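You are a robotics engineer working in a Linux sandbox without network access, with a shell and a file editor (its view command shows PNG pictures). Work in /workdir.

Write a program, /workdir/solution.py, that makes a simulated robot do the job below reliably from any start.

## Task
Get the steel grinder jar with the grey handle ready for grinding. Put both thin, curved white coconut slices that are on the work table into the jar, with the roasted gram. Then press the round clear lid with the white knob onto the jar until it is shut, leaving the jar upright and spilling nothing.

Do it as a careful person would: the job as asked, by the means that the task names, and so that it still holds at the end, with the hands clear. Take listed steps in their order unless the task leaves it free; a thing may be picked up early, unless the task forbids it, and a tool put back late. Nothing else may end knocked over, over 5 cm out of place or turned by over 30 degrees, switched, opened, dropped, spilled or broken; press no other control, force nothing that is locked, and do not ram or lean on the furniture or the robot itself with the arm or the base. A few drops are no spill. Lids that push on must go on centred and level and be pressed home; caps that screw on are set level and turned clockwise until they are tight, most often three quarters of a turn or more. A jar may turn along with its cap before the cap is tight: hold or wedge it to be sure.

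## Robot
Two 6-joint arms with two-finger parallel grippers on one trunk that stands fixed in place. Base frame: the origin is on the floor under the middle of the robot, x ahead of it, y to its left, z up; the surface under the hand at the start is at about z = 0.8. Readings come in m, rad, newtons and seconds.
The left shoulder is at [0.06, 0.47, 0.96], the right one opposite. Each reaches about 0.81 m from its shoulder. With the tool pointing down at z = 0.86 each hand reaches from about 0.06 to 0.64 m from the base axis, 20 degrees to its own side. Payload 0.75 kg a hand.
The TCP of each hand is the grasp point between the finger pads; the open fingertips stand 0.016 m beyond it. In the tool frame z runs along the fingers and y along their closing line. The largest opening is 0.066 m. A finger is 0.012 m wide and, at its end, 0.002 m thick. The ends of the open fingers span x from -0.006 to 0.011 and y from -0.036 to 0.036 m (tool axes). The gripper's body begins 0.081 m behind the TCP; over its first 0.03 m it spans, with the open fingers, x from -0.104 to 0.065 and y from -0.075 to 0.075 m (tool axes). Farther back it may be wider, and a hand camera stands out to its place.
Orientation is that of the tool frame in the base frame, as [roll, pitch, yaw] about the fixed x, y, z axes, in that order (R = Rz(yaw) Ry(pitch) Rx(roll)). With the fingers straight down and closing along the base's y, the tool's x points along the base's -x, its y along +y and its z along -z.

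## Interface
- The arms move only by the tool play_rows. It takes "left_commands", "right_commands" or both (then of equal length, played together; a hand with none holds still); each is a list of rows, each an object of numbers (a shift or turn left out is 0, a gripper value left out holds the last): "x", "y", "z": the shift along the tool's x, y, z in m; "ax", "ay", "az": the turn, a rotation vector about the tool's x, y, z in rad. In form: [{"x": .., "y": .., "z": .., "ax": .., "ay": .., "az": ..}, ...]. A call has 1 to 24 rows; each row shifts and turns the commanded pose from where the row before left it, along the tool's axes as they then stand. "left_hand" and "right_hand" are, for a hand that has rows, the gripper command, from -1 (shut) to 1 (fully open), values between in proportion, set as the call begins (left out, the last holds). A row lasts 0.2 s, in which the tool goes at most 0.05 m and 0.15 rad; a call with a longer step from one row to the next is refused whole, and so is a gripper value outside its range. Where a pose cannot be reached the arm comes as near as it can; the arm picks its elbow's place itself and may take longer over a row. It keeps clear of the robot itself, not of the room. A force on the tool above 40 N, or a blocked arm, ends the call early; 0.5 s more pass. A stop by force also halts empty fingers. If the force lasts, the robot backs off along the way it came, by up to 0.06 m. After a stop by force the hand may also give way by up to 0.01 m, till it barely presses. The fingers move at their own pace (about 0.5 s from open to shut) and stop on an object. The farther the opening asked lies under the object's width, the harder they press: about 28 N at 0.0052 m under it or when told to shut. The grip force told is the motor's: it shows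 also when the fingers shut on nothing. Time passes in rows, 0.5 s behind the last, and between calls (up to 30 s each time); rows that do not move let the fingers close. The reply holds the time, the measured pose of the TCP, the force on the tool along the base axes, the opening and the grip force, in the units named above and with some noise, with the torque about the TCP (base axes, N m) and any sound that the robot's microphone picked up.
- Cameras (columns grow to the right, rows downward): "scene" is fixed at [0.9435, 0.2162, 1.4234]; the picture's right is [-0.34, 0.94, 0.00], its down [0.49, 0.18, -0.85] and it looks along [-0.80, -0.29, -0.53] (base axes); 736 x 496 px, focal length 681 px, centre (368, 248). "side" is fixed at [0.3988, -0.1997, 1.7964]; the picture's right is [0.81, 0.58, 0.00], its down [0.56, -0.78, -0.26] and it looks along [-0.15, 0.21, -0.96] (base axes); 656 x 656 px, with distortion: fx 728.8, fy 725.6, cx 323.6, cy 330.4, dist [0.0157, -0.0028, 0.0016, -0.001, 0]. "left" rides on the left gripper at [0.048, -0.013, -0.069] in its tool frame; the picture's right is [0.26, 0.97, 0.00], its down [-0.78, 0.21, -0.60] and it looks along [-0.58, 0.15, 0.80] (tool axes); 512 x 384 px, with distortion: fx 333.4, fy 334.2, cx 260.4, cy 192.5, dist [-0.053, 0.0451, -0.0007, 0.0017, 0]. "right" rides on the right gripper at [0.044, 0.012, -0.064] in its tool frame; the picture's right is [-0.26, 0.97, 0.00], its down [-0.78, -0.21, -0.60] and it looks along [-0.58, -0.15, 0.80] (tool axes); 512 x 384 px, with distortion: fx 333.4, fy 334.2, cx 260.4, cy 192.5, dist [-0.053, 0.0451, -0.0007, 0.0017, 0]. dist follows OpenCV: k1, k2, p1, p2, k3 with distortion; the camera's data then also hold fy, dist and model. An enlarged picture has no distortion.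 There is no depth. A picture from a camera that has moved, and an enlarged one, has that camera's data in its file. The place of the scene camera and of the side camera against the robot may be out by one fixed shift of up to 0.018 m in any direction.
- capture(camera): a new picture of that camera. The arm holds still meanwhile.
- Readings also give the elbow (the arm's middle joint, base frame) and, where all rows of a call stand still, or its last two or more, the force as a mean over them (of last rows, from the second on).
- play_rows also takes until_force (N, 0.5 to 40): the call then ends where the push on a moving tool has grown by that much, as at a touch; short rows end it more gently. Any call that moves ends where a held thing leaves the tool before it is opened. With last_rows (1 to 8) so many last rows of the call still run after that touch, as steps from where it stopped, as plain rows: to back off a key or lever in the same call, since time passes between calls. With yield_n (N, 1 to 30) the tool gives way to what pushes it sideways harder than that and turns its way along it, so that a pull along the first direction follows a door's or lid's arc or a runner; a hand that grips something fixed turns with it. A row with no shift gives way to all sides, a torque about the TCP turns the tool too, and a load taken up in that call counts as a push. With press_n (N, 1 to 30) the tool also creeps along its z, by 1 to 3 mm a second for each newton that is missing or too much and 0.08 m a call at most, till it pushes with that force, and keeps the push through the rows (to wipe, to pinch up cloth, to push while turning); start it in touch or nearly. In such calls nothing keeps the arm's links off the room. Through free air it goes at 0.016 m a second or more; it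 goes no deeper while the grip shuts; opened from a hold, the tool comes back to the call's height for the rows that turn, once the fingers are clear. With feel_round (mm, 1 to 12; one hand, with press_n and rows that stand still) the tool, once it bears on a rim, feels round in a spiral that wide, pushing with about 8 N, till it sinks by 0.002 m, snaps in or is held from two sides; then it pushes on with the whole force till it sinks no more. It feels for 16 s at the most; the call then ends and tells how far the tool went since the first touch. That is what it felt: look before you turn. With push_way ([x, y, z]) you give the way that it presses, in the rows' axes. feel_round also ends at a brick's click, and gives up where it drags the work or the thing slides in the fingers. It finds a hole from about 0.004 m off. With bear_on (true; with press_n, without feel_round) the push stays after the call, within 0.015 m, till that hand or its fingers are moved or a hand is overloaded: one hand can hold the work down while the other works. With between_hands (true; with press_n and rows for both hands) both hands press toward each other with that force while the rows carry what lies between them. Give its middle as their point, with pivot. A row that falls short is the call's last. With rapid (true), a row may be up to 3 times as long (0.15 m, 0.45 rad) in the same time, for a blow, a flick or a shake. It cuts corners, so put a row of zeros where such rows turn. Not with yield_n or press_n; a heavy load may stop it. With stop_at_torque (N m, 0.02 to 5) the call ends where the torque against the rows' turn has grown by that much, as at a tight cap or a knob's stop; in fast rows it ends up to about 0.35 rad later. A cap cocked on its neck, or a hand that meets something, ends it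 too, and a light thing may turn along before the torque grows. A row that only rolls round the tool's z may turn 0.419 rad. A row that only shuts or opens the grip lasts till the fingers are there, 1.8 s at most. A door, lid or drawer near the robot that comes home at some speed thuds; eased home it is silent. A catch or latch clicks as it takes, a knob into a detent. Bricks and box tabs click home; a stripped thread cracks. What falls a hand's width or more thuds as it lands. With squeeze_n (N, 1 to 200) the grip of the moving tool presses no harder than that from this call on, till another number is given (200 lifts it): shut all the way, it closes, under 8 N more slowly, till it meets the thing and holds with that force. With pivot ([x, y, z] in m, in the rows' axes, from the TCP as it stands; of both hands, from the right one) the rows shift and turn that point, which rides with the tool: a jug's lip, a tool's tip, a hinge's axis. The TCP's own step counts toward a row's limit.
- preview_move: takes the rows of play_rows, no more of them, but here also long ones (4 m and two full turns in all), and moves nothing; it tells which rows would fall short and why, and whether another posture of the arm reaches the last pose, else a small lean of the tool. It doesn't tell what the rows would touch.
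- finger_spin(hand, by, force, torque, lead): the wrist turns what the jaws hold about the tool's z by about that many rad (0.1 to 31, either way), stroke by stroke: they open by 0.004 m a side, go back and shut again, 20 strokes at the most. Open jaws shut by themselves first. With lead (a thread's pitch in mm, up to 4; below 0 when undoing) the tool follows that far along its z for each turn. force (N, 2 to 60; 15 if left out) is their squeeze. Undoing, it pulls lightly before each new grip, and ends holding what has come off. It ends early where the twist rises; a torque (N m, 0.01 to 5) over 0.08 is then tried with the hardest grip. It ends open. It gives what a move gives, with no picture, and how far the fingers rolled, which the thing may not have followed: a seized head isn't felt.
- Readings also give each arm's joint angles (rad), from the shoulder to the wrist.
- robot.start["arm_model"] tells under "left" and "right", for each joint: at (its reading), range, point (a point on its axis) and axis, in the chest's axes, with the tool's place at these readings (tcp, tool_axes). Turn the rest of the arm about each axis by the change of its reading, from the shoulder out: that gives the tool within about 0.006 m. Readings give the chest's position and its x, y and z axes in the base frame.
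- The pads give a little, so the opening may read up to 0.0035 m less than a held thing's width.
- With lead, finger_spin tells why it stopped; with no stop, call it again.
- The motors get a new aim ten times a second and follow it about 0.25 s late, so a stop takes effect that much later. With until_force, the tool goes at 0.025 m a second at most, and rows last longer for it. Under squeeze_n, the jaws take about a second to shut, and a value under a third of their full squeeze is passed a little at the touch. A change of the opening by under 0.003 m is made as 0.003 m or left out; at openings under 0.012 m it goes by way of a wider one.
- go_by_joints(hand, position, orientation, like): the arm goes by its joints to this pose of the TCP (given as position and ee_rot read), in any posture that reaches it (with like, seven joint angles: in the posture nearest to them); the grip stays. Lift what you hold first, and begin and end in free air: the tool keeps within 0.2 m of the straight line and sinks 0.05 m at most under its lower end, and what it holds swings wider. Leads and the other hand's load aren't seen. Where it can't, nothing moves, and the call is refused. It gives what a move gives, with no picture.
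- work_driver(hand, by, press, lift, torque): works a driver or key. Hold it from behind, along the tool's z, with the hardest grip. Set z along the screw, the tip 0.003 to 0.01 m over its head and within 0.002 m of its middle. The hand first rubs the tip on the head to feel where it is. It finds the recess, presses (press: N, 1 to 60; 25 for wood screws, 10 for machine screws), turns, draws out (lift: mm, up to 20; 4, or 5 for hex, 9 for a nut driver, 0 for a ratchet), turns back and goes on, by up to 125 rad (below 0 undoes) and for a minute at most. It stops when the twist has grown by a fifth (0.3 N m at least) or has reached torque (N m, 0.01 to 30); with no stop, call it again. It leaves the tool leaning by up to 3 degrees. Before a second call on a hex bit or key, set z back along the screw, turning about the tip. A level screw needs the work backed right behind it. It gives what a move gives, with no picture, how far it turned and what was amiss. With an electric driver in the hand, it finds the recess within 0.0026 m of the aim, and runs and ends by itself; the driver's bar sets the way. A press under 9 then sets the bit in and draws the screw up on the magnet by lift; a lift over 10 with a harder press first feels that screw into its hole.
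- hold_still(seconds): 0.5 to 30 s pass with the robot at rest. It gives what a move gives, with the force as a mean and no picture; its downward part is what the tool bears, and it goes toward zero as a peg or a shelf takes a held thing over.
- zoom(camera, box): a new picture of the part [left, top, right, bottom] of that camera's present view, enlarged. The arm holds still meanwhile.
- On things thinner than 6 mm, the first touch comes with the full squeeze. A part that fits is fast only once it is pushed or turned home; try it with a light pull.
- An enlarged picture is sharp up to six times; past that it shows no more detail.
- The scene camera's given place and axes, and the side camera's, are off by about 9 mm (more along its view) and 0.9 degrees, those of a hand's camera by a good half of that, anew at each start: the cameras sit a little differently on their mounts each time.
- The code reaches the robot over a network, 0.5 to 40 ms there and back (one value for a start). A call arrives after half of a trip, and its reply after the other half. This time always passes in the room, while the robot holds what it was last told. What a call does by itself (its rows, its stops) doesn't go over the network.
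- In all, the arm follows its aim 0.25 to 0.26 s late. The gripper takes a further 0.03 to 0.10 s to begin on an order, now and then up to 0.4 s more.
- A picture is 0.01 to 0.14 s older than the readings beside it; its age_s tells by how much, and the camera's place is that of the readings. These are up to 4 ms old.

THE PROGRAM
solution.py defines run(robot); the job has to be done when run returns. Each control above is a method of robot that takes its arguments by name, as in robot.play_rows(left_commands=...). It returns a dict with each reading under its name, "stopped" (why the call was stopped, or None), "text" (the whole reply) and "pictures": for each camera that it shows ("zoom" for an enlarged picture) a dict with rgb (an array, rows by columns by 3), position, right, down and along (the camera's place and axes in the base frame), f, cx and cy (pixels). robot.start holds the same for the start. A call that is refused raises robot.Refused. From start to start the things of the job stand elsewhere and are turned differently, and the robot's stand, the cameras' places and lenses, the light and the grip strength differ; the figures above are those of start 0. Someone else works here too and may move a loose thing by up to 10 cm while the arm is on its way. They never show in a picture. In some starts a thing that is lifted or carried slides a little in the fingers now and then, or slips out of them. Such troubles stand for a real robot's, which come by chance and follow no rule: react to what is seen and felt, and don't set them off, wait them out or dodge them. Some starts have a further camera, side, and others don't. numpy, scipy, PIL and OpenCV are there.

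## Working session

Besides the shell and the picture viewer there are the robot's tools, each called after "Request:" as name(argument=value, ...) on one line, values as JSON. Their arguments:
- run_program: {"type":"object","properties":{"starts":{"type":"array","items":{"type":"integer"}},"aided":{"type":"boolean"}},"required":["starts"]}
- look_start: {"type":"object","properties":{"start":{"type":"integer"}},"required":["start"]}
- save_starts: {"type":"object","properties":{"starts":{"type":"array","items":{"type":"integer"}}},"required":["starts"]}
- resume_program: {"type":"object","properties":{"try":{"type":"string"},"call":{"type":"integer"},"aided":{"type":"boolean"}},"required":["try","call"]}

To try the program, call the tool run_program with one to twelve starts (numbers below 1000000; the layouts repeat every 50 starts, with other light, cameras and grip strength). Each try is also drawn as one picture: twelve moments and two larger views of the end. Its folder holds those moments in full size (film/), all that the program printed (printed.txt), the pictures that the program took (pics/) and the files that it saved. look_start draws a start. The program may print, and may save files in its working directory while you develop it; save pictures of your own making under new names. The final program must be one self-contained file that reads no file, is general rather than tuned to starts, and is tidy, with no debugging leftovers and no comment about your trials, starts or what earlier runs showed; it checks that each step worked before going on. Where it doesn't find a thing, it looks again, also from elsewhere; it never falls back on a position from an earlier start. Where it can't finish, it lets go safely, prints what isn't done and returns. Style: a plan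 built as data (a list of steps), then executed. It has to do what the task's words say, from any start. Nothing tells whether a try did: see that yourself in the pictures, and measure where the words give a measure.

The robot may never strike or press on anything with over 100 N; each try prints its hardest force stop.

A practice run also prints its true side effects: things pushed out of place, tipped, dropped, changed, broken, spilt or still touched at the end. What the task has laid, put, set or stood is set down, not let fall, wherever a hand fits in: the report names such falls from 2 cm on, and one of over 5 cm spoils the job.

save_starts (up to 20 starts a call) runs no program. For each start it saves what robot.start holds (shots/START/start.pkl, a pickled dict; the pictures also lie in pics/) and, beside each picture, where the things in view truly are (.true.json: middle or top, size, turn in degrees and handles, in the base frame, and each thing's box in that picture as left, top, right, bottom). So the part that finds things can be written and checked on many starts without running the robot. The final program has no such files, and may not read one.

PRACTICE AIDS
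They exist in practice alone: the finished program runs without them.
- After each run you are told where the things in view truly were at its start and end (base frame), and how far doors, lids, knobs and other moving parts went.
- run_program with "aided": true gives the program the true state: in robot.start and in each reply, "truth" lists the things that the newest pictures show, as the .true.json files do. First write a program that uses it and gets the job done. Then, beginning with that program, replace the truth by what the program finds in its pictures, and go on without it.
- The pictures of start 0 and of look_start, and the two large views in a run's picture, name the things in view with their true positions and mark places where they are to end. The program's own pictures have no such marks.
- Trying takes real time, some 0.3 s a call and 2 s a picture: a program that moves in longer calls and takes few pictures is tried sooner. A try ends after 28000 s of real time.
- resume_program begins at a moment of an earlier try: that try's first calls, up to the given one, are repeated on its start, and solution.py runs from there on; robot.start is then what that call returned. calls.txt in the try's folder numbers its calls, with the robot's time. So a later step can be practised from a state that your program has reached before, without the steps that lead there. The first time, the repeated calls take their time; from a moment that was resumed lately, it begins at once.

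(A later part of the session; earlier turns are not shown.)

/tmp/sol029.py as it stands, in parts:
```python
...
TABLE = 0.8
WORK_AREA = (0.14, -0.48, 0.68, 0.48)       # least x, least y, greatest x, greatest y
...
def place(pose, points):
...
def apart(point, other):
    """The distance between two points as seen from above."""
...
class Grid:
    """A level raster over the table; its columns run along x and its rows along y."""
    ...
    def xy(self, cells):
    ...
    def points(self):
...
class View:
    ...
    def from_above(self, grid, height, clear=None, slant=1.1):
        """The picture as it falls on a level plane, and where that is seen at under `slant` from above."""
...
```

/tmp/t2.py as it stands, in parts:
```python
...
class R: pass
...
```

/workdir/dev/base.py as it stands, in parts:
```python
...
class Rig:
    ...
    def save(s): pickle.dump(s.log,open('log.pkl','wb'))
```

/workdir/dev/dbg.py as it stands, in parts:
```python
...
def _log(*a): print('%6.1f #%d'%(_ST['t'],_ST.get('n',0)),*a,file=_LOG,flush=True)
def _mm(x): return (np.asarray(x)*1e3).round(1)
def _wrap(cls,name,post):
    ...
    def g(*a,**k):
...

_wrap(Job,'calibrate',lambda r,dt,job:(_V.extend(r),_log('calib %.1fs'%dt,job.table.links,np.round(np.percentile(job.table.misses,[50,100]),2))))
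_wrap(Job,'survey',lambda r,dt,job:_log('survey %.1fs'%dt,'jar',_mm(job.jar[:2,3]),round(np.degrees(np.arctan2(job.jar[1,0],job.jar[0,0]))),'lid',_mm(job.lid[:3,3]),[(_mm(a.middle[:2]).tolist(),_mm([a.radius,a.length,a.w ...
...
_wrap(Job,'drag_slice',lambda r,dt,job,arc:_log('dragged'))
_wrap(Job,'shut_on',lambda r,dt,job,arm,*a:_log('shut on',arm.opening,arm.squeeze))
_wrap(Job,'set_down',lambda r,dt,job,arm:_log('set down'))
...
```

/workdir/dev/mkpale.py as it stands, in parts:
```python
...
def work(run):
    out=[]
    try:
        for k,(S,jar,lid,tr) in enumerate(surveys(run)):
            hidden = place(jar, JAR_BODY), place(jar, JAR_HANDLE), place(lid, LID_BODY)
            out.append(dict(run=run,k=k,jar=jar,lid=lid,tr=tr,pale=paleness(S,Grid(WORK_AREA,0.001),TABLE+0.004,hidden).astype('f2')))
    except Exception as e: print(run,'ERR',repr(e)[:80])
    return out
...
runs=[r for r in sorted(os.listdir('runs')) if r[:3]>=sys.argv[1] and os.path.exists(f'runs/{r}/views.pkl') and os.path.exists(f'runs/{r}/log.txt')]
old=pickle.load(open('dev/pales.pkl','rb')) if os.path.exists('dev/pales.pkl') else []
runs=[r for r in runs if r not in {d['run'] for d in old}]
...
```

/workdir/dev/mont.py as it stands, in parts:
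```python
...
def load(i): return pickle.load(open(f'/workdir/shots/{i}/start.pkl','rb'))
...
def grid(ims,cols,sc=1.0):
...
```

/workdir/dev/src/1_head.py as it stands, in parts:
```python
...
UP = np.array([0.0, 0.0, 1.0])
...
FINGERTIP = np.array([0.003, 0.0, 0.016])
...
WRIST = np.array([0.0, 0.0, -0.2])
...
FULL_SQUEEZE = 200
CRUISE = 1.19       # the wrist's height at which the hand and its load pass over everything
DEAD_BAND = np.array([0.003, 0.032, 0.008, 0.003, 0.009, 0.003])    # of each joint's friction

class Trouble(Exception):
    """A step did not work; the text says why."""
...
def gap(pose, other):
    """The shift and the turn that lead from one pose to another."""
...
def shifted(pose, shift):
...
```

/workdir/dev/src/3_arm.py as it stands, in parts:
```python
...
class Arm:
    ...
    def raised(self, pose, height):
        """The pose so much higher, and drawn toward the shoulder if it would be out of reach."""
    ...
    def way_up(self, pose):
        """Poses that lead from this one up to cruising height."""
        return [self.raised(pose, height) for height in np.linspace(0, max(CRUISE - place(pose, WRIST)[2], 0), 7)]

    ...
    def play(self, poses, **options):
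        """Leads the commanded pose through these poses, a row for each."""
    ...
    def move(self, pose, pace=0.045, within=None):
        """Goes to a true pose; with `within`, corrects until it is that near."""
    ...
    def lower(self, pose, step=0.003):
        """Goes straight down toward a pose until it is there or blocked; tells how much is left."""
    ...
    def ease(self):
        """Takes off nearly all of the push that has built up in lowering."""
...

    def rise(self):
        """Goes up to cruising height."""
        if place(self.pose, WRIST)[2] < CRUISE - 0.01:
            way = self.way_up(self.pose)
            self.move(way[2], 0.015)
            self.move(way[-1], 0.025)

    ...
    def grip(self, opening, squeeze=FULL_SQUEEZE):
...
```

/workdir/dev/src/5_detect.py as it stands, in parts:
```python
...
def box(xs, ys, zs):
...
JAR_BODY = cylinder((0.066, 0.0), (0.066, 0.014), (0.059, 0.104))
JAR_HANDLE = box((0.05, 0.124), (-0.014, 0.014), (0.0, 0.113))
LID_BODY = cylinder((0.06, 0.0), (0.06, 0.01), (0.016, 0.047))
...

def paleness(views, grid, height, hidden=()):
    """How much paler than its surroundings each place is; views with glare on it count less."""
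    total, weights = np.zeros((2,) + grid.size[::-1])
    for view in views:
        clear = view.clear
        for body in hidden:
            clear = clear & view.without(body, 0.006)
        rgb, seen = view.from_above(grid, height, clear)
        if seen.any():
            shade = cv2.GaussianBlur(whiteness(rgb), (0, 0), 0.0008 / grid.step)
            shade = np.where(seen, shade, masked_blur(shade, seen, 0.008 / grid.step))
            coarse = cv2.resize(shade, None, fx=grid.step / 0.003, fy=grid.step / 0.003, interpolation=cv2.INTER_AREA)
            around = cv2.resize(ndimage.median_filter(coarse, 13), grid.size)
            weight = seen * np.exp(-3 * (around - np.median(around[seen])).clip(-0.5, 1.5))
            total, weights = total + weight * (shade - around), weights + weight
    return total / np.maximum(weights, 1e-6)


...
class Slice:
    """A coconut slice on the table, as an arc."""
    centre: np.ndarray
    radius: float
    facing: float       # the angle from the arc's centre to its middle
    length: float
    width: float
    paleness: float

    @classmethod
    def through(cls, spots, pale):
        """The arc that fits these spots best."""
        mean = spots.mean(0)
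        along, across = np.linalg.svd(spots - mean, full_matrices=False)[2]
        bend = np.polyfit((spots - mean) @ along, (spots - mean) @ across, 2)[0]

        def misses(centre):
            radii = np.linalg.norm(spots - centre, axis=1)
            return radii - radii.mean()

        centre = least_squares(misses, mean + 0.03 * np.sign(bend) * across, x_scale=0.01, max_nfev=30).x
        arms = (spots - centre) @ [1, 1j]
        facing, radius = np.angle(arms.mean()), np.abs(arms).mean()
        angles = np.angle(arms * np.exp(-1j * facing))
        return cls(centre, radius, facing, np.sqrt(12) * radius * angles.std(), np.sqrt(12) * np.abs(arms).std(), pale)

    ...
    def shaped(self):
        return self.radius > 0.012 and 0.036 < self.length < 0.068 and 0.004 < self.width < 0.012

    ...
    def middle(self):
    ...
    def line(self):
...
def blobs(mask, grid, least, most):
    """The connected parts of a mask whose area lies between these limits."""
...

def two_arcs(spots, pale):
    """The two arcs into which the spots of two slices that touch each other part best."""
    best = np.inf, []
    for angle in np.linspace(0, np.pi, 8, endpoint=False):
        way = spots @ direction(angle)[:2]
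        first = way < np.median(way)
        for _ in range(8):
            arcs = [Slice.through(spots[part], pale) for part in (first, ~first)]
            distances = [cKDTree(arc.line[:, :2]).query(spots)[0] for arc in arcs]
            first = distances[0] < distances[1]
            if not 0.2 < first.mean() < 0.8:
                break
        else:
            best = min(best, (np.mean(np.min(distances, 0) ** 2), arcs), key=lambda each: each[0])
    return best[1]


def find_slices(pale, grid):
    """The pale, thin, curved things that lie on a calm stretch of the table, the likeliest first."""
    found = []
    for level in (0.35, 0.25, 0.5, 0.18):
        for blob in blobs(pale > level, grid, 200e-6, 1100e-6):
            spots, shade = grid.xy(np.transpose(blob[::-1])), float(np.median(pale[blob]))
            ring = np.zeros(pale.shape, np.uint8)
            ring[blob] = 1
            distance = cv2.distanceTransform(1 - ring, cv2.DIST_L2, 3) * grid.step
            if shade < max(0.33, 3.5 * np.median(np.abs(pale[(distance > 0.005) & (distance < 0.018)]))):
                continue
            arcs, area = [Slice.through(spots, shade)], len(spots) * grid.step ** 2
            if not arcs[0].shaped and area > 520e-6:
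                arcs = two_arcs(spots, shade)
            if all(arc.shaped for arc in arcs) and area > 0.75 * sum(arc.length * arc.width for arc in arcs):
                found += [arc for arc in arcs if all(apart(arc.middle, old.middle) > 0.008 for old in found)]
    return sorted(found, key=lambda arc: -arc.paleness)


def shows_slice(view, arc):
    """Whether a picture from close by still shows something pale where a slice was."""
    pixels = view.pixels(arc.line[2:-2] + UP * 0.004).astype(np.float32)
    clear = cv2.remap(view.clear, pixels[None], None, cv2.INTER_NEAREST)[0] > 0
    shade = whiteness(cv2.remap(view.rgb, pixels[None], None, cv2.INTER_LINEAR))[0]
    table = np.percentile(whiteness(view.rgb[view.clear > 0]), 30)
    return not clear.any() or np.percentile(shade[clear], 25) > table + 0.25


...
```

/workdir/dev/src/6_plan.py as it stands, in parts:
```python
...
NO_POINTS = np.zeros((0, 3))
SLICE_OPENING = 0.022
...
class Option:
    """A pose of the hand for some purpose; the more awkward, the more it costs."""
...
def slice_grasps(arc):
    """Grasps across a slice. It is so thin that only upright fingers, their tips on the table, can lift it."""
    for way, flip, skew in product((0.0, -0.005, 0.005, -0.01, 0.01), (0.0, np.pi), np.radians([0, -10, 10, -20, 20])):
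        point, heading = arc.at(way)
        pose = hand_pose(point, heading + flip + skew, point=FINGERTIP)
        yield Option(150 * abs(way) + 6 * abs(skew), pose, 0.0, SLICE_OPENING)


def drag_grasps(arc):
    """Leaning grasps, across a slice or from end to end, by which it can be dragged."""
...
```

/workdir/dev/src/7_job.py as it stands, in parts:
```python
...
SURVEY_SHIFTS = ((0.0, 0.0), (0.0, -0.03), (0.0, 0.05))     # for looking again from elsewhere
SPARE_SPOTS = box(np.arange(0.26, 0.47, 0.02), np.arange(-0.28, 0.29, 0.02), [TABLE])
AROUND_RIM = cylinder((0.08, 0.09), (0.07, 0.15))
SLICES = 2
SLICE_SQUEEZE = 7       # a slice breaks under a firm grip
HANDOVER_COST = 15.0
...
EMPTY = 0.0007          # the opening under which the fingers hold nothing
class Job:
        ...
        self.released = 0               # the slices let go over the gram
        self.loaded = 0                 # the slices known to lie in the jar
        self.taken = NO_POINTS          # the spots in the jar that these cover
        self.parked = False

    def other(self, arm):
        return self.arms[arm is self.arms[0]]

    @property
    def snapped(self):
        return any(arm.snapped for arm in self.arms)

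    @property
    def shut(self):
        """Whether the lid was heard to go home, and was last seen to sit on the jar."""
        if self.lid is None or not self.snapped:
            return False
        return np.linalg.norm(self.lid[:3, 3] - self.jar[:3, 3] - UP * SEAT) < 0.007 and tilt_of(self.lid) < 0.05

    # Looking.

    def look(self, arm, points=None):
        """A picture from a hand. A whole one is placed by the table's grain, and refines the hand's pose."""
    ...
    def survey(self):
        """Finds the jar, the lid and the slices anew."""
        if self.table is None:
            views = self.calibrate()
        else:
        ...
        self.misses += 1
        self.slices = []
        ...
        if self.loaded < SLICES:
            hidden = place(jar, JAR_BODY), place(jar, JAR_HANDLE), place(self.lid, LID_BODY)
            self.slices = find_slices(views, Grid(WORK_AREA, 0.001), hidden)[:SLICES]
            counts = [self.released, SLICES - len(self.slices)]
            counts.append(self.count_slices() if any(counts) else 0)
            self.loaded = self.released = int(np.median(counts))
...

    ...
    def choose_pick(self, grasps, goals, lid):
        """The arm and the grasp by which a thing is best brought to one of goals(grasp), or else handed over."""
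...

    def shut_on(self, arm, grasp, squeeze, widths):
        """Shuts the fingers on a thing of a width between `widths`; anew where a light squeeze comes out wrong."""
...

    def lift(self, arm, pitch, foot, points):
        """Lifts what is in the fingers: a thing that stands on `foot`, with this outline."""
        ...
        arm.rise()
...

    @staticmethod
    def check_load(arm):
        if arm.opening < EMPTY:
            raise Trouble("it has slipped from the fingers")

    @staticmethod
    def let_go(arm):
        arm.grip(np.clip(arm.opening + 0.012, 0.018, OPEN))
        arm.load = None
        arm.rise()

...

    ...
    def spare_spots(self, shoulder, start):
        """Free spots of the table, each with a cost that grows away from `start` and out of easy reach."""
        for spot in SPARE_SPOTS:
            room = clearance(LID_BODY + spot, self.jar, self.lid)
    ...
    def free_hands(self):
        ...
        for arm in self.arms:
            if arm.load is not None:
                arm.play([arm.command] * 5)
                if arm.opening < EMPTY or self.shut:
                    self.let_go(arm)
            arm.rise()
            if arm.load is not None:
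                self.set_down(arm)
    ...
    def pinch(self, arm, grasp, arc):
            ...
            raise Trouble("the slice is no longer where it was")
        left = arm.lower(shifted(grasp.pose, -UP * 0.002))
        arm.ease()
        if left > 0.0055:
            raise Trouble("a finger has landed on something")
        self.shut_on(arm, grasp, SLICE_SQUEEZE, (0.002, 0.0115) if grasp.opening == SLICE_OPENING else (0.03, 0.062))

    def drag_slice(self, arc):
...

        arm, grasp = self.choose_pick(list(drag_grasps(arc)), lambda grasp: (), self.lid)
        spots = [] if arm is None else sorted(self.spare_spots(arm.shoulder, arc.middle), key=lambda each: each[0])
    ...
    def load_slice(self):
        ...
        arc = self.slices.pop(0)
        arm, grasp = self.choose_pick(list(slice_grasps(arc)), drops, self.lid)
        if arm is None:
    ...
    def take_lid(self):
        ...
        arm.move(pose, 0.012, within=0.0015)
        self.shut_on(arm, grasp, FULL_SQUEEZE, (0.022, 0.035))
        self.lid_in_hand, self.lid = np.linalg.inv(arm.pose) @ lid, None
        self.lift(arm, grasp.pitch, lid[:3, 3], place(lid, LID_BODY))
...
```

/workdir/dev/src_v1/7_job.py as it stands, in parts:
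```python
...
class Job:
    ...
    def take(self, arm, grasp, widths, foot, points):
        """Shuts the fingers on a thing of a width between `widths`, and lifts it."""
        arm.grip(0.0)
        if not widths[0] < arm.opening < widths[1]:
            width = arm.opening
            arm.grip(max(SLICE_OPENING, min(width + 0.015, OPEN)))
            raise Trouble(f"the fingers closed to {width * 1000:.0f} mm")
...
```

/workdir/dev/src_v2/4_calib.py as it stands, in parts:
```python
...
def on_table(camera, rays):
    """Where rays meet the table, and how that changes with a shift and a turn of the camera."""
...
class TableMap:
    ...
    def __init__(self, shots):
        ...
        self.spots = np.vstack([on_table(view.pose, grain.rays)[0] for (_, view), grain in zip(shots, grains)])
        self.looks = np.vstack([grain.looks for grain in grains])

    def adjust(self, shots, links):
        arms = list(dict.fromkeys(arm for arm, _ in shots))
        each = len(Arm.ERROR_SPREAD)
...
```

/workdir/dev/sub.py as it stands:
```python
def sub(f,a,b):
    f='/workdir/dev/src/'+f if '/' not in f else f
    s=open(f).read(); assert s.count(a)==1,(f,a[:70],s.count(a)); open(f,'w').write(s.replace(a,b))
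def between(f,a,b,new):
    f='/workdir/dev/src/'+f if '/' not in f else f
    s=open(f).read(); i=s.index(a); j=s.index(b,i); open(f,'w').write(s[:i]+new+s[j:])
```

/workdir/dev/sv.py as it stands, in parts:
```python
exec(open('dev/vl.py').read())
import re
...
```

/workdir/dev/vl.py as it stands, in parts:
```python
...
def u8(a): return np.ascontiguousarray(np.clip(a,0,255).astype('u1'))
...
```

View /tmp/a.png

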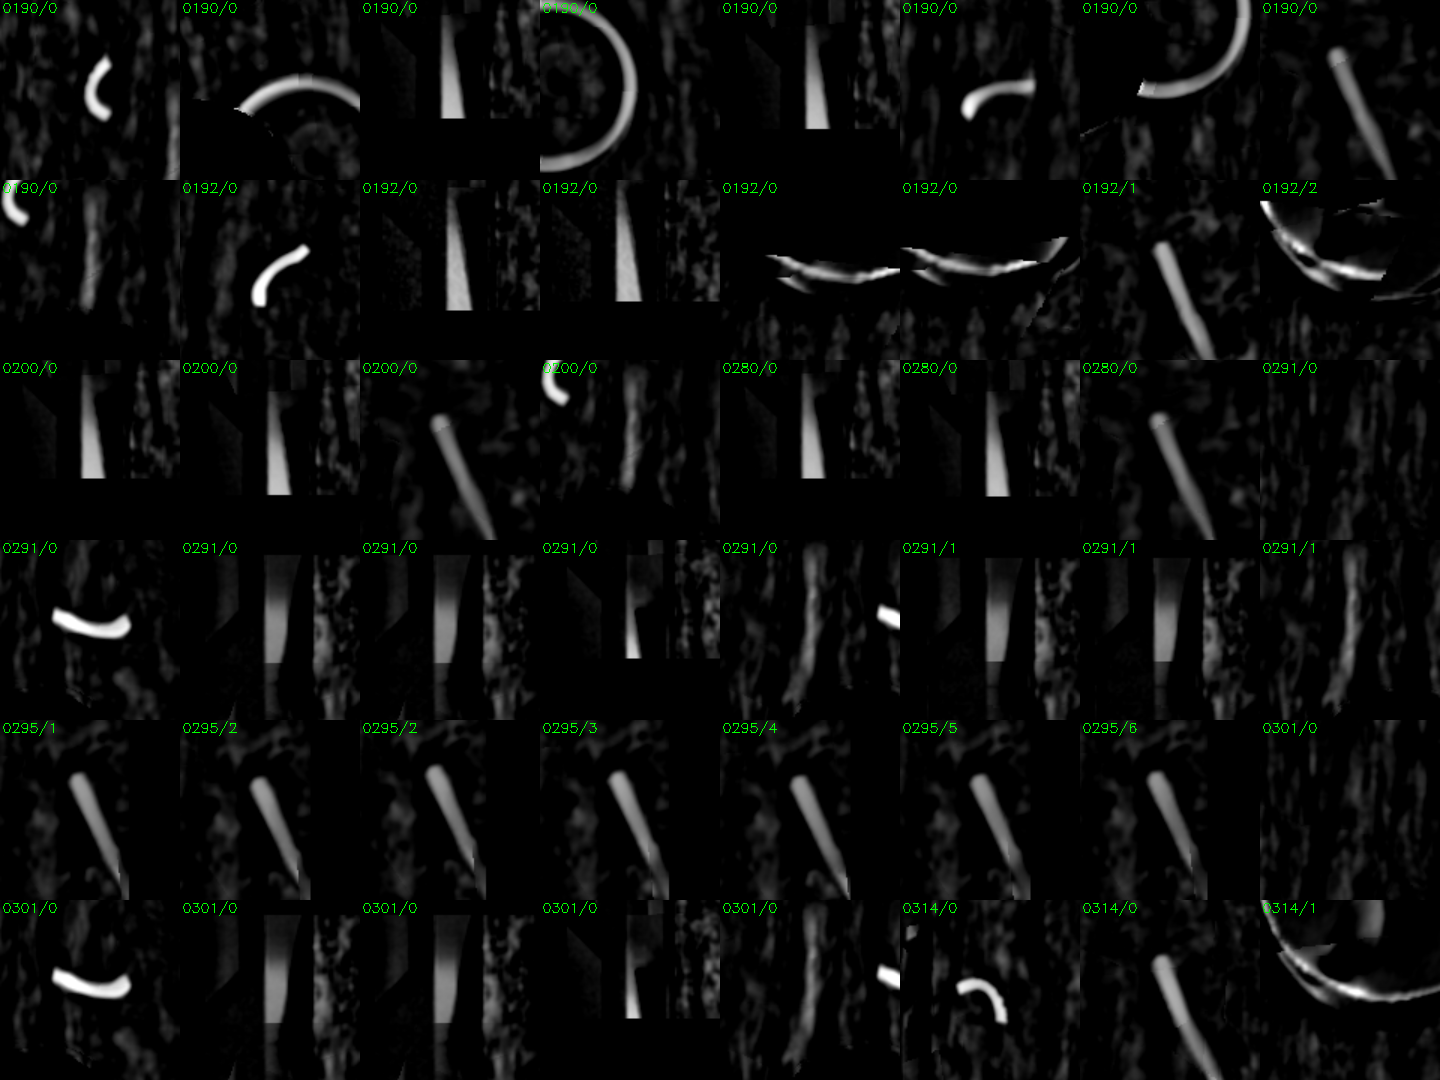

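```bash
cd /workdir && python3 - <<'E'
import sys; sys.path.insert(0,'dev')
from sub import *
between('5_detect.py','def find_slices(','def shows_slice','''def find_slices(pale, grid):
    """The pale, thin, curved things that lie by themselves on the table, the palest first."""
    found = []
    for level in (0.35, 0.25, 0.5):
        for blob in blobs(pale > level, grid, 200e-6, 1100e-6):
            spots, shade = grid.xy(np.transpose(blob[::-1])), float(np.median(pale[blob]))
            outside = np.ones(pale.shape, np.uint8)
            outside[blob] = 0
            distance = cv2.distanceTransform(outside, cv2.DIST_L2, 3) * grid.step
            unrest = np.median(np.abs(pale[(distance > 0.005) & (distance < 0.018)]))
            runs_on = np.percentile(pale[(distance > 0.003) & (distance < 0.005)], 97)
            if shade < max(0.33, 3.5 * unrest):
                continue
            arcs, area = [Slice.through(spots, shade)], len(spots) * grid.step ** 2
            if not arcs[0].shaped and area > 520e-6:
                arcs = two_arcs(spots, shade)
            if all(arc.shaped for arc in arcs) and area > 0.75 * sum(arc.length * arc.width for arc in arcs):
                for arc in arcs: arc.f=(level,unrest,runs_on,len(arcs))
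                found += [arc for arc in arcs if all(apart(arc.middle, old.middle) > 0.008 for old in found)]
    return sorted(found, key=lambda arc: -arc.paleness)


''')
sub('5_detect.py','self.radius > 0.012 and','0.012 < self.radius < 0.12 and')
E
cat > dev/tdet.py <<'E'
exec(open('dev/vl.py').read())
from multiprocessing import Pool
cv2.setNumThreads(1)
D=[d for d in pickle.load(open('dev/pales.pkl','rb')) if d['run'][:3]>='029' and d['tr'] and not (d['k']==0 and d['run'][:3]<'032')]; g=Grid(WORK_AREA,0.001)
def work(i):
    d=D[i]; pale=d['pale'].astype('f8'); edge=0.215 if d['lid'][0,3]<0.415 else 0.265
    F=[a for a in find_slices(pale,g) if a.middle[0]>edge-0.01]
    T=[(k,c,tl) for k,(c,tl) in d['tr'].items() if 0.795<c[2]<0.83 and c[0]>0.14]
    row=lambda a:np.r_[a.radius*1e3,a.length*1e3,a.width*1e3,a.paleness,getattr(a,'f',[]),a.middle[:2]]
    ok=[any(apart(a.middle,c)<0.024 for _,c,_ in T) for a in F]
    return [row(a) for a,o in zip(F,ok) if o],[(i,row(a)) for a,o in zip(F,ok) if not o],[(i,c) for k,c,tl in T if not any(apart(a.middle,c)<0.024 for a in F)]
with Pool(2) as p: R=p.map(work,range(len(D)))
TP,FP,MI=(sum((r[k] for r in R),[]) for k in range(3))
print('TP',len(TP)); print(np.percentile(TP,[0,1,5,50,95,99,100],axis=0).round(2))
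print('FP',len(FP))
for i,r in FP[:30]: print(D[i]['run'],D[i]['k'],r.round(2))
print('miss',[(D[i]['run'],D[i]['k']) for i,c in MI])
ims=[]
for i,c in MI+[(i,r[-2:]) for i,r in FP]:
    d=D[i]; a,b=np.round((c[:2]-g.box[:2])/g.step).astype(int); P=np.pad(d['pale'].astype('f4'),60); im=u8(np.dstack([P[b:b+120,a:a+120]*300]*3))
    im=cv2.resize(im,None,fx=1.5,fy=1.5); cv2.putText(im,d['run'][:3]+' '+d['run'][9:]+'/%d'%d['k'],(2,12),0,0.45,(0,255,0)); ims.append(im)
if ims: save('/tmp/a.png',mgrid(ims[:24],8))
E
time python3 dev/tdet.py
```

```text
TP 228
[[12.19 37.08  5.6   0.43  0.25  0.03 -0.06  1.    0.25 -0.41]
 [12.75 37.89  6.26  0.5   0.25  0.03 -0.04  1.    0.26 -0.27]
 [18.2  45.06  6.64  0.51  0.35  0.04 -0.03  1.    0.26 -0.24]
 [35.28 49.39  7.83  0.65  0.35  0.05  0.06  1.    0.37 -0.12]
 [59.94 56.31  9.08  0.79  0.35  0.08  0.2   1.65  0.49 -0.06]
 [77.11 58.65  9.5   0.86  0.35  0.09  0.47  2.    0.51  0.02]
 [79.5  60.34  9.73  0.87  0.5   0.1   0.58  2.    0.51  0.03]]
FP 30
031_start5 2 [104.54  49.65   5.02   0.49   0.35   0.13   0.31   1.     0.59  -0.34]
031_start5 5 [48.23 36.    9.09  0.34  0.25  0.07  0.19  1.    0.27 -0.42]
032_start5 0 [96.4  44.11  5.37  0.58  0.35  0.16  0.31  1.    0.59 -0.34]
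033_start12 0 [40.43 37.88  7.02  0.37  0.25  0.1   0.19  1.    0.64 -0.47]
033_start12 1 [103.19  57.06   4.8    0.7    0.5    0.18   0.36   1.     0.55  -0.34]
033_start12 1 [38.39 51.32  8.45  0.33  0.25  0.08  0.19  2.    0.63 -0.03]
033_start12 1 [92.31 51.73  8.77  0.33  0.25  0.08  0.19  2.    0.63 -0.03]
033_start12 4 [95.68 58.14  5.12  0.69  0.5   0.18  0.44  1.    0.54 -0.34]
033_start13 2 [119.56  40.67   6.1    0.56   0.35   0.15   0.34   1.     0.56  -0.39]
033_start14 0 [101.62  49.74   5.51   0.49   0.35   0.12   0.21   1.     0.53  -0.4 ]
033_start14 1 [113.14  37.3    6.61   0.53   0.35   0.12   0.28   1.     0.55  -0.39]
033_start14 2 [94.06 62.78  6.07  0.48  0.35  0.11  0.26  1.    0.54 -0.39]
033_start14 4 [87.64 62.95  6.33  0.49  0.35  0.11  0.31  1.    0.54 -0.39]
033_start18 1 [79.83 57.99  5.22  0.61  0.35  0.1   0.34  1.    0.55 -0.39]
033_start18 4 [84.73 64.95  5.38  0.62  0.35  0.11  0.29  1.    0.55 -0.39]
033_start3 1 [95.82 63.2   5.28  0.56  0.35  0.12  0.4   1.    0.59 -0.39]
033_start3 4 [92.77 57.48  5.31  0.55  0.35  0.13  0.4   1.    0.59 -0.39]
034_start0 3 [73.94 53.07  6.16  0.44  0.35  0.12  0.31  1.    0.55 -0.39]
034_start0 4 [68.26 60.96  6.09  0.42  0.35  0.05  0.31  1.    0.64 -0.15]
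034_start11 5 [100.51  44.46   6.04   0.56   0.35   0.16   0.27   1.     0.56  -0.38]
034_start13 4 [111.35  36.14   6.24   0.57   0.35   0.14   0.29   1.     0.55  -0.39]
034_start13 4 [111.94  36.77   6.     0.33   0.25   0.05   0.24   1.     0.33  -0.06]
034_start18 2 [87.67 65.43  6.36  0.52  0.25  0.11  0.35  1.    0.55 -0.39]
034_start18 3 [85.12 60.62  5.11  0.57  0.35  0.1   0.42  1.    0.55 -0.39]
034_start18 5 [84.3  62.42  5.44  0.59  0.35  0.11  0.41  1.    0.55 -0.39]
034_start18 5 [38.63 44.24  7.48  0.49  0.25  0.13  0.35  2.    0.56 -0.38]
034_start3 1 [61.47 36.61  7.73  0.34  0.25  0.07  0.16  1.    0.27 -0.46]
034_start3 2 [49.87 36.47  7.86  0.33  0.25  0.07  0.18  1.    0.27 -0.46]
034_start3 4 [98.01 60.64  5.27  0.54  0.35  0.13  0.41  1.    0.59 -0.39]
034_start8 3 [56.39 46.65  4.8   0.55  0.35  0.15  0.37  1.    0.57 -0.46]
miss [('031_start5', 3), ('031_start5', 3), ('031_start5', 6), ('033_start18', 1), ('033_start18', 1), ('033_start18', 2), ('033_start18', 2), ('033_start18', 3), ('033_start18', 3), ('033_start18', 4), ('033_start18', 4)]
real	0m46.171s
user	1m26.974s
sys	0m0.406s
```

View /tmp/a.png

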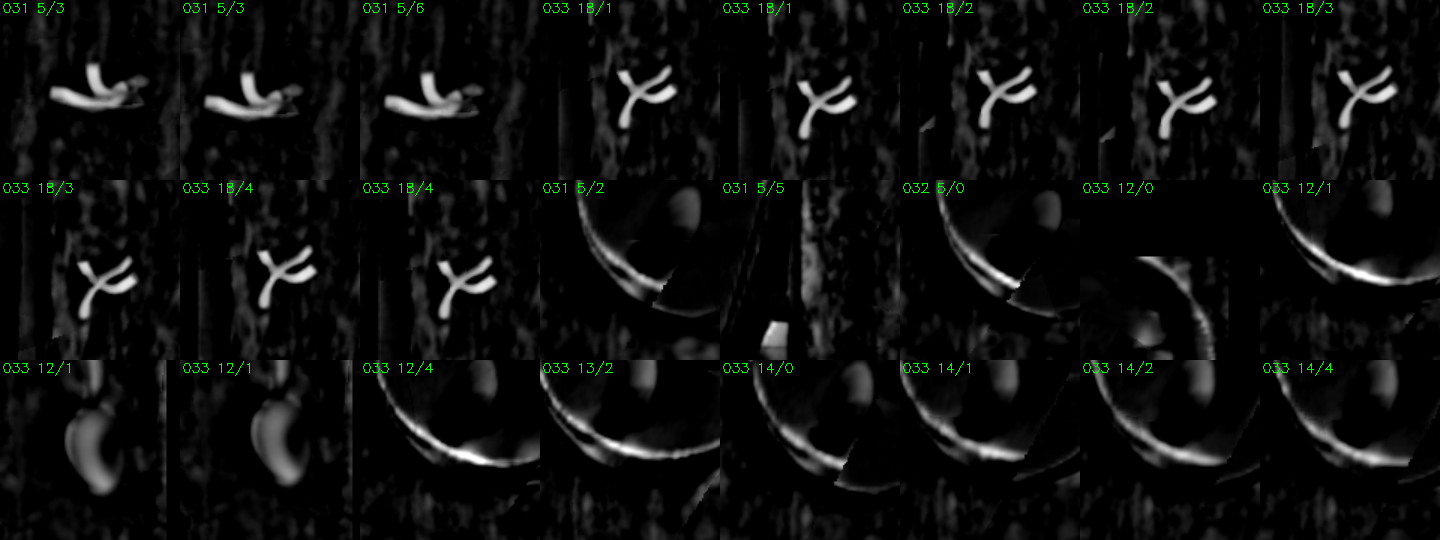

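```bash
cd /workdir && python3 - <<'E'
import sys; sys.path.insert(0,'dev')
from sub import *
between('5_detect.py','def two_arcs(','def shows_slice','''def two_arcs(spots, merit):
    """The two arcs that best fit the spots of two slices which touch or cross."""
    bearings = np.angle((spots - spots.mean(0)) @ [1, 1j])
    least, best = np.inf, []
    for angle, fold in product(np.linspace(0, np.pi, 6, endpoint=False), (1, 2)):
        first = np.sin(fold * bearings + angle) > 0
        for _ in range(6):
            if not 0.2 < first.mean() < 0.8:
                break
            arcs = [Slice.through(spots[part], merit) for part in (first, ~first)]
            distances = np.array([cKDTree(arc.line[:, :2]).query(spots)[0] for arc in arcs])
            first = distances[0] < distances[1]
            if all(arc.shaped for arc in arcs) and (miss := np.mean(distances.min(0) ** 2)) < least:
                least, best = miss, arcs
    return best


def merit_of(pale, blob, step):
    """How clearly a pale blob stands out, ends sharply and has calm surroundings."""
    outside = np.ones(pale.shape, np.uint8)
    outside[blob] = 0
    distance = cv2.distanceTransform(outside, cv2.DIST_L2, 3) * step
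    unrest = np.median(np.abs(pale[(distance > 0.005) & (distance < 0.018)]))
    runs_on = np.percentile(pale[(distance > 0.003) & (distance < 0.005)], 97)
    return float(np.median(pale[blob]) - 3 * unrest - runs_on / 2)


def find_slices(pale, grid):
    """The pale, thin, curved things in a map of paleness, the likeliest first."""
    found = []
    for level in (0.35, 0.25, 0.5):
        for blob in blobs(pale > level, grid, 200e-6, 1100e-6):
            spots, merit = grid.xy(np.transpose(blob[::-1])), merit_of(pale, blob, grid.step)
            if merit > 0.0:
                arcs, area = [Slice.through(spots, merit)], len(spots) * grid.step ** 2
                if not arcs[0].shaped:
                    arcs = two_arcs(spots, merit) if area > 480e-6 else []
                if area > 0.7 * sum(arc.length * arc.width for arc in arcs):
                    found += [arc for arc in arcs if all(apart(arc.middle, old.middle) > 0.008 for old in found)]
    return sorted(found, key=lambda arc: -arc.merit)


''')
sub('5_detect.py','    paleness: float\n','    merit: float\n')
sub('5_detect.py','def through(cls, spots, pale):','def through(cls, spots, merit):')
sub('5_detect.py','''        return cls(centre, radius, facing, np.sqrt(12) * radius * angles.std(), np.sqrt(12) * np.abs(arms).std(), pale)''','''        length, width = np.sqrt(12) * radius * angles.std(), np.sqrt(12) * np.abs(arms).std()
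        return cls(centre, radius, facing, length, width, merit)''')
sub('dev/tdet.py','a.paleness','a.merit'); sub('dev/dbg.py','a.paleness','a.merit')
sub('dev/tdet.py',"for i,r in FP[:30]:","print('lowTP',np.sort(np.array(TP)[:,3])[:12].round(2))\nfor i,r in sorted(FP,key=lambda e:-e[1][3])[:6]:")
E
time python3 dev/tdet.py
```

```text
TP 241
[[12.06 36.5   5.87  0.1   0.25 -0.41]
 [12.13 37.34  6.04  0.17  0.25 -0.27]
 [18.18 44.57  6.55  0.25  0.26 -0.24]
 [34.98 49.59  7.81  0.48  0.37 -0.12]
 [62.15 56.56  9.08  0.59  0.49 -0.06]
 [78.28 59.11  9.46  0.61  0.51  0.02]
 [97.13 60.34  9.73  0.65  0.51  0.03]]
FP 57
lowTP [0.1  0.12 0.16 0.19 0.21 0.21 0.22 0.23 0.23 0.24 0.24 0.24]
033_start8 2 [67.25 38.88  8.05  0.53  0.62 -0.43]
033_start8 2 [106.98  36.18   9.16   0.53   0.59  -0.45]
034_start8 1 [54.14 39.59  9.23  0.38  0.62 -0.43]
034_start8 1 [84.22 42.64 11.86  0.38  0.58 -0.45]
035_start3 0 [103.92  37.98   9.81   0.23   0.65  -0.21]
035_start3 0 [108.41  54.64   7.51   0.23   0.67  -0.17]
miss []
real	0m39.166s
user	1m14.284s
sys	0m0.225s
```

```bash
cd /workdir && python3 - <<'E'
import sys; sys.path.insert(0,'dev')
from sub import *
between('5_detect.py','def find_slices(','def shows_slice','''def find_slices(pale, grid, both):
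    """The pale, thin, curved things in a map of paleness, the likeliest first.

    If `both` slices are looked for and none lies by itself, a blob may be the two together.
    """
    found, heaps = [], []
    for level in (0.35, 0.25, 0.5):
        for blob in blobs(pale > level, grid, 200e-6, 1100e-6):
            spots, merit = grid.xy(np.transpose(blob[::-1])), merit_of(pale, blob, grid.step)
            arc, area = Slice.through(spots, merit), len(spots) * grid.step ** 2
            if merit > 0.16 and all(apart(arc.middle, old.middle) > 0.008 for old in found):
                if arc.shaped and area > 0.75 * arc.length * arc.width:
                    found.append(arc)
                elif area > 480e-6:
                    heaps.append((spots, merit))
    if both and heaps and not found:
        found = two_arcs(*max(heaps, key=lambda heap: heap[1]))
    return sorted(found, key=lambda arc: -arc.merit)


''')
sub('dev/tdet.py',"F=[a for a in find_slices(pale,g) if a.middle[0]>edge-0.01]","pale[:,:int((edge-0.01-0.14)*1000)]=0; F=find_slices(pale,g,True)")
E
time python3 dev/tdet.py
```

```text
TP 235
[[12.06 36.5   5.87  0.19  0.25 -0.41]
 [12.12 37.33  6.2   0.23  0.25 -0.27]
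 [18.18 44.98  6.61  0.27  0.26 -0.24]
 [34.98 49.5   7.81  0.48  0.37 -0.12]
 [62.42 56.3   9.07  0.59  0.49 -0.06]
 [78.3  57.72  9.19  0.61  0.51  0.02]
 [82.83 58.78  9.73  0.65  0.51  0.03]]
FP 0
lowTP [0.19 0.22 0.23 0.23 0.24 0.24 0.24 0.25 0.27 0.27 0.27 0.27]
miss [('033_start0', 2), ('033_start0', 2), ('033_start0', 4), ('033_start0', 4), ('033_start3', 3)]
real	0m10.427s
user	0m18.643s
sys	0m0.199s
```

View /tmp/a.png

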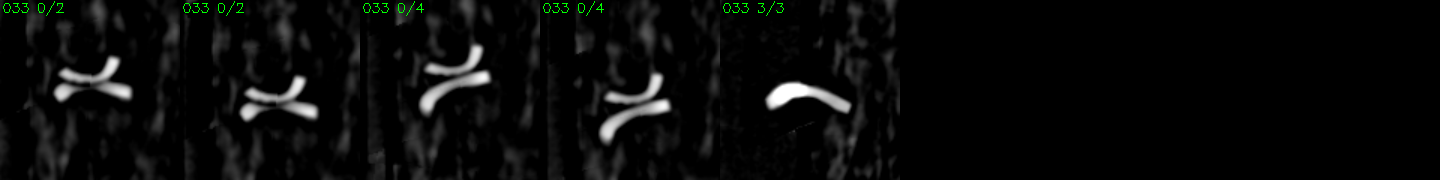

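```bash
cd /workdir && python3 - <<'E'
import sys; sys.path.insert(0,'dev')
from sub import *
between('5_detect.py','def merit_of(','def find_slices','''def merit_of(pale, blob, level, step):
    """How clearly a blob that is paler than `level` stands out, ends sharply and has calm surroundings."""
    own = np.zeros(pale.shape, bool)
    own[blob] = True
    distance, to_others = (cv2.distanceTransform((~mask).astype(np.uint8), cv2.DIST_L2, 3) * step
                           for mask in (own, (pale > level) & ~ndimage.binary_dilation(own)))
    unrest = np.median(np.abs(pale[(distance > 0.005) & (distance < 0.018)]))
    runs_on = np.percentile(np.where(to_others > 0.002, pale, 0)[(distance > 0.003) & (distance < 0.005)], 97)
    return float(np.median(pale[blob]) - 3 * unrest - runs_on / 2)


''')
sub('5_detect.py','merit_of(pale, blob, grid.step)','merit_of(pale, blob, level, grid.step)')
E
python3 dev/tdet.py; python3 - <<'E'
exec(open('dev/vl.py').read())
d=[d for d in pickle.load(open('dev/pales.pkl','rb')) if d['run']=='033_start3' and d['k']==3][0]; g=Grid(WORK_AREA,0.001); pale=d['pale'].astype('f8'); print(d['tr'])
c=[c for c,_ in d['tr'].values() if c[2]>.79][0]
for level in (.35,.25,.5):
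    for b in blobs(pale>level,g,200e-6,1100e-6):
        a=Slice.through(g.xy(np.transpose(b[::-1])),merit_of(pale,b,level,.001))
        if apart(a.middle,c)<0.03: print(level,len(b[0]),a)
E
```

```text
TP 232
[[12.03 37.42  5.6   0.18  0.25 -0.41]
 [12.48 38.46  6.02  0.24  0.26 -0.27]
 [18.19 44.71  6.66  0.28  0.26 -0.24]
 [34.77 49.71  7.83  0.48  0.37 -0.12]
 [61.69 56.24  9.07  0.59  0.49 -0.06]
 [78.31 57.6   9.19  0.61  0.51  0.02]
 [82.83 58.16  9.73  0.65  0.51  0.03]]
FP 2
lowTP [0.18 0.2  0.24 0.24 0.25 0.26 0.27 0.27 0.27 0.27 0.27 0.27]
033_start18 1 [79.83 57.99  5.22  0.23  0.55 -0.39]
033_start18 4 [84.73 64.95  5.38  0.2   0.55 -0.39]
miss [('031_start5', 6), ('033_start18', 1), ('033_start18', 1), ('033_start18', 4), ('033_start18', 4), ('033_start3', 3)]
{'coconut slice0.052': (array([ 0.26 , -0.1  ,  0.803]), '15'), 'coconut slice0.043': (array([ 0.397, -0.107,  0.003]), '8')}
0.35 509 Slice(centre=array([ 0.2552, -0.0647]), radius=np.float64(0.035702661433186206), facing=np.float64(-1.563685307827346), length=np.float64(0.05932660956797844), width=np.float64(0.009584655131657094), merit=0.5412863922119141)
0.25 553 Slice(centre=array([ 0.2552, -0.0648]), radius=np.float64(0.03558838634234558), facing=np.float64(-1.5547172076329931), length=np.float64(0.06008308527655076), width=np.float64(0.010104787907704605), merit=0.49866714477539065)
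0.5 447 Slice(centre=array([ 0.2552, -0.0656]), radius=np.float64(0.03491572742912495), facing=np.float64(-1.5870235525918337), length=np.float64(0.057380388533959846), width=np.float64(0.008982834590276661), merit=0.616119384765625)
```

```bash
cd /workdir && cp -r dev/src dev/src_v3 && python3 - <<'E'
import sys; sys.path.insert(0,'dev')
from sub import *
sub('dev/tdet.py',"pale[:,:int((edge-0.01-0.14)*1000)]=0; ","")
sub('5_detect.py','merit > 0.16','merit > 0.17')
sub('7_job.py','''            hidden = place(jar, JAR_BODY), place(jar, JAR_HANDLE), place(self.lid, LID_BODY)
            self.slices = find_slices(views, Grid(WORK_AREA, 0.001), hidden)[:SLICES]
''','''            hidden = place(jar, JAR_BODY), place(jar, JAR_HANDLE), place(self.lid, LID_BODY)
            area = Grid(WORK_AREA, 0.001)
            self.slices = find_slices(paleness(views, area, hidden), area, not self.released)[:SLICES]
''')
sub('5_detect.py','''def paleness(views, grid, height, hidden=()):
    """How much paler than its surroundings each place is; views with glare on it count less."""''','''def paleness(views, grid, hidden):
    """How much paler than its surroundings each place of the table is; views with glare on it count less."""''')
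sub('5_detect.py','view.from_above(grid, height, clear)','view.from_above(grid, TABLE + 0.004, clear)')
sub('dev/mkpale.py','TABLE+0.004,hidden','hidden')
# table edge
sub('4_calib.py','''        self.looks = np.vstack([grain.looks for grain in grains])
''','''        self.looks = np.vstack([grain.looks for grain in grains])
        shared = np.vstack([on_table(shots[i][1].pose, rays)[0] for (i, rays), _ in links])
        self.near_edge = np.percentile(shared[:, 0], 0.5)
''')
sub('7_job.py','SPARE_SPOTS = box(np.arange(0.26, 0.47, 0.02), np.arange(-0.28, 0.29, 0.02), [TABLE])','SPARE_SPOTS = box(np.arange(0.065, 0.25, 0.02), np.arange(-0.28, 0.29, 0.02), [TABLE])    # from the near edge')
sub('7_job.py','for spot in SPARE_SPOTS:','for spot in SPARE_SPOTS + [self.table.near_edge, 0.0, 0.0]:')
E
python3 dev/tdet.py | tail -5; grep -n "near_edge\|SPARE" dev/src/*.py
```

```text
FP 2
lowTP [0.18 0.2  0.24 0.24 0.25 0.26 0.27 0.27 0.27 0.27 0.27 0.27]
033_start18 1 [79.83 57.99  5.22  0.23  0.55 -0.39]
033_start18 4 [84.73 64.95  5.38  0.2   0.55 -0.39]
miss [('031_start5', 6), ('033_start18', 1), ('033_start18', 1), ('033_start18', 4), ('033_start18', 4)]
dev/src/4_calib.py:98:        self.near_edge = np.percentile(shared[:, 0], 0.5)
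dev/src/7_job.py:10:SPARE_SPOTS = box(np.arange(0.065, 0.25, 0.02), np.arange(-0.28, 0.29, 0.02), [TABLE])    # from the near edge
dev/src/7_job.py:255:        for spot in SPARE_SPOTS + [self.table.near_edge, 0.0, 0.0]:
```

```bash
cd /workdir && python3 - <<'E'
import json,glob
A=[json.loads(l) for f in sorted(glob.glob('runs/035_start*/res.jsonl')) for l in open(f)]
print([(R['c'],R['sq'],R['start'],R['err'],R['w']) for R in A if 'err' in R and R['c']==0])
import sys; sys.path.insert(0,'dev')
from sub import *
sub('3_arm.py','''    def rise(self):
        """Goes up to cruising height."""
        if place(self.pose, WRIST)[2] < CRUISE - 0.01:''','''    def touch_down(self, pose):
        """Lowers the hand toward a pose and leaves it resting lightly on what it meets; tells how much is left."""
        left = self.lower(pose)
        self.ease()
        for _ in range(5):
            if self.force[2] > LIGHT_PUSH - 1.5:
                break
            self.play([shifted(self.command, -UP * min((LIGHT_PUSH - self.force[2]) / 1100, 0.005))] * 2)
        return left

    def rise(self):
        """Goes up to cruising height."""
        if place(self.pose, WRIST)[2] < self.cruise - 0.01:''')
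sub('3_arm.py','''        return [self.raised(pose, height) for height in np.linspace(0, max(CRUISE - place(pose, WRIST)[2], 0), 7)]''','''        climb = max(self.cruise - place(pose, WRIST)[2], 0)
        return [self.raised(pose, height) for height in np.linspace(0, climb, 7)]''')
sub('3_arm.py','''    @property
    def aim(self):''','''    @property
    def cruise(self):
        """The wrist's height for going from place to place; a load is carried no higher than it has to be."""
        return CRUISE if self.load is None else min(CRUISE, OVER_THE_JAR + self.load.points[:, 2].max() - WRIST[2])

    @property
    def aim(self):''')
sub('1_head.py','''CRUISE = 1.19       # the wrist's height at which the hand and its load pass over everything
''','''LIGHT_PUSH = 4.5        # keeps the fingertips on the table and still lets them slide
CRUISE = 1.19           # the wrist's height at which the hand passes over everything
OVER_THE_JAR = 0.95     # the height at which a load does
''')
between('7_job.py','    def shut_on(','    def lift(','''    @staticmethod
    def shut_on(arm, grasp, squeeze, widths):
        """Shuts the fingers, and opens them again unless they hold something of a width between `widths`."""
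        arm.grip(0.0, squeeze)
        width = arm.opening
        if not widths[0] < width < widths[1]:
            arm.grip(grasp.opening)
        return width

''')
sub('7_job.py','''        left = arm.lower(shifted(grasp.pose, -UP * 0.002))
        arm.ease()
        if left > 0.0055:
            raise Trouble("a finger has landed on something")
        self.shut_on(arm, grasp, SLICE_SQUEEZE, (0.002, 0.0115) if grasp.opening == SLICE_OPENING else (0.03, 0.062))
''','''        least, most = (0.002, 0.0115) if grasp.opening == SLICE_OPENING else (0.03, 0.062)
        for _ in range(3):
            if arm.touch_down(shifted(grasp.pose, -UP * 0.002)) > 0.0055:
                raise Trouble("a finger has landed on something")
            arm.grip(0.0, SLICE_SQUEEZE)
            if arm.opening < least:
                raise Trouble("the fingers have missed the slice")
            if arm.opening < most:
                return
            arm.grip(grasp.opening)
            arm.move(arm.raised(grasp.pose, 0.012), 0.012)
        raise Trouble("the fingers do not close on the slice")
''')
between('7_job.py','    @staticmethod\n    def shut_on(','    def lift(','''    def off_slices(self, grasps):
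        """These grasps, made dearer where a slice that is still to be fetched lies between or under the fingers."""
        others = np.vstack([NO_POINTS] + [arc.line for arc in self.slices])
        for grasp in grasps:
            x, y, _ = (place(np.linalg.inv(grasp.pose), others) - FINGERTIP).T
            in_the_way = (np.abs(x) < 0.011) & (np.abs(y) < grasp.opening / 2 + 0.008)
            yield replace(grasp, cost=grasp.cost + 5 * in_the_way.sum())

''')
sub('7_job.py','self.choose_pick(list(drag_grasps(arc)),','self.choose_pick(list(self.off_slices(drag_grasps(arc))),')
sub('7_job.py','self.choose_pick(list(slice_grasps(arc)),','self.choose_pick(list(self.off_slices(slice_grasps(arc))),')
sub('7_job.py','''        self.shut_on(arm, grasp, FULL_SQUEEZE, (0.022, 0.035))
''','''        arm.grip(0.0)
        if not 0.022 < arm.opening < 0.035:
            raise Trouble("the fingers have missed the lid's knob")
''')
sub('7_job.py','''            if arm.load is not None:
                arm.play([arm.command] * 5)
                if arm.opening < EMPTY or self.shut:
                    self.let_go(arm)
            arm.rise()
''','''            arm.play([arm.command] * 5)
            if arm.opening < EMPTY or self.shut or (arm.load is None and arm.squeeze > 1):
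                self.let_go(arm)
            arm.rise()
''')
sub('7_job.py','SLICE_SQUEEZE = 7       #','SLICE_SQUEEZE = 7.5     #')
sub('6_plan.py','''    for way, flip, skew in product((0.0, -0.005, 0.005, -0.01, 0.01), (0.0, np.pi), np.radians([0, -10, 10, -20, 20])):''','''    for way, flip, skew in product(np.linspace(-0.015, 0.015, 7), (0.0, np.pi), np.radians([0, -10, 10, -20, 20])):''')
sub('6_plan.py','''yield Option(150 * abs(way) + 6 * abs(skew), pose''','''yield Option((130 * way) ** 2 + 6 * abs(skew), pose''')
sub('dev/dbg.py',"_wrap(Job,'shut_on',lambda r,dt,job,arm,*a:_log('shut on',arm.opening,arm.squeeze))","_wrap(Job,'pinch',lambda r,dt,job,arm,*a:_log('shut on',arm.opening,arm.squeeze))\n_wrap(Arm,'touch_down',lambda r,dt,arm,p:_log('touched',_mm(gap(p,arm.pose)[:3]),arm.force[2]))\n_wrap(Job,'check_load_',None) if 0 else 0")
sub('dev/dbg.py',"job.table.links,","job.table.links,'edge',_mm(job.table.near_edge),")
E
sed -i "/check_load_/d" dev/dbg.py; dev/build.sh dbg; grep -n "def carry_out" -A16 dev/src/7_job.py | head -5; cat /tmp/t2.py
```

```text
[(0, 7.9, 0.022, 'force', 0.0061), (0, 5, 0.022, 'left', 0.0), (0, 7.9, 0.022, 'left', 0.0), (0, 9, 0.022, 'left', 0.0), (0, 7, 0.022, 'left', 0.0), (0, 5, 0.022, 'left', 0.0), (0, 9, 0.015, 'force', 0.0053), (0, 5, 0.022, 'force', 0.0)]
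474:def carry_out(job, step):
475-    """Tries a step until its check holds; before each further try, looks at everything anew."""
476-    for attempt in range(step.tries):
477-        try:
478-            if attempt:
exec(open('dev/vl.py').read())
from mont import load
import time
class R: pass
for i in range(30):
    r=R(); r.start=load(i); job=Job(r); T=truth(i)
    g=lambda n:[t for t in T if t['name']==n]
    if not (g('jar spindle') and g('grinder jar') and g('grinder jar lid')): print(i,'missing'); continue
    c=np.array(g('jar spindle')[0]['centre']); h=np.array(g('grinder jar')[0]['handles'][0])
    job.jar=frame(turn(UP*np.arctan2(*(h-c)[1::-1])),[*c[:2],TABLE]); job.lid=frame(position=[*g('grinder jar lid')[0]['centre'][:2],TABLE])
    out=[]
    t0=time.time()
    for t in g('coconut slice'):
      for flip in (1,-1):
        R0,L,sag=(0.0185,0.047,0.007) if t['size'][0]<0.047 else (0.039,0.056,0.005)
        f=np.radians(t['yaw'])+flip*np.pi/2; m=np.array(t['centre'][:2])+sag*direction(f)[:2]
        arc=Slice(m-R0*direction(f)[:2],R0,f,L,0.008,0.7)
        drops=lambda grasp: slice_drops(job.jar, place(np.linalg.inv(grasp.pose), arc.line), job.taken)
        arm,gr=job.choose_pick(list(slice_grasps(arc)),drops,job.lid)
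        if arm is None:
            arm,gr=job.choose_pick(list(drag_grasps(arc)),lambda g:(),job.lid)
            out.append('DRAG '+('none' if arm is None else '%s p%d o%d c%.1f'%(arm.name[0],np.degrees(gr.pitch),gr.opening*1e3,gr.cost)))
        else:
            d=cheapest(arm,drops(gr),job.jar,load=place(np.linalg.inv(gr.pose), arc.line))
            out.append('%s c%.1f -> '%(arm.name[0],gr.cost)+('HANDOVER' if d is None else 'p%d r%d c%.1f'%(round(np.degrees(d.pitch)),round(np.degrees(d.pose[2,1])),d.cost)))
    arm,gr=job.choose_pick(list(knob_grasps(job.lid,PITCHES)),job.seats,None)
    s=cheapest(arm,job.seats(gr),job.jar)
    print(i,out,'lid',arm.name[0],round(np.degrees(gr.pitch)),None if s is None else round(s.cost,1),'%.0fs'%(time.time()-t0),flush=True)
```

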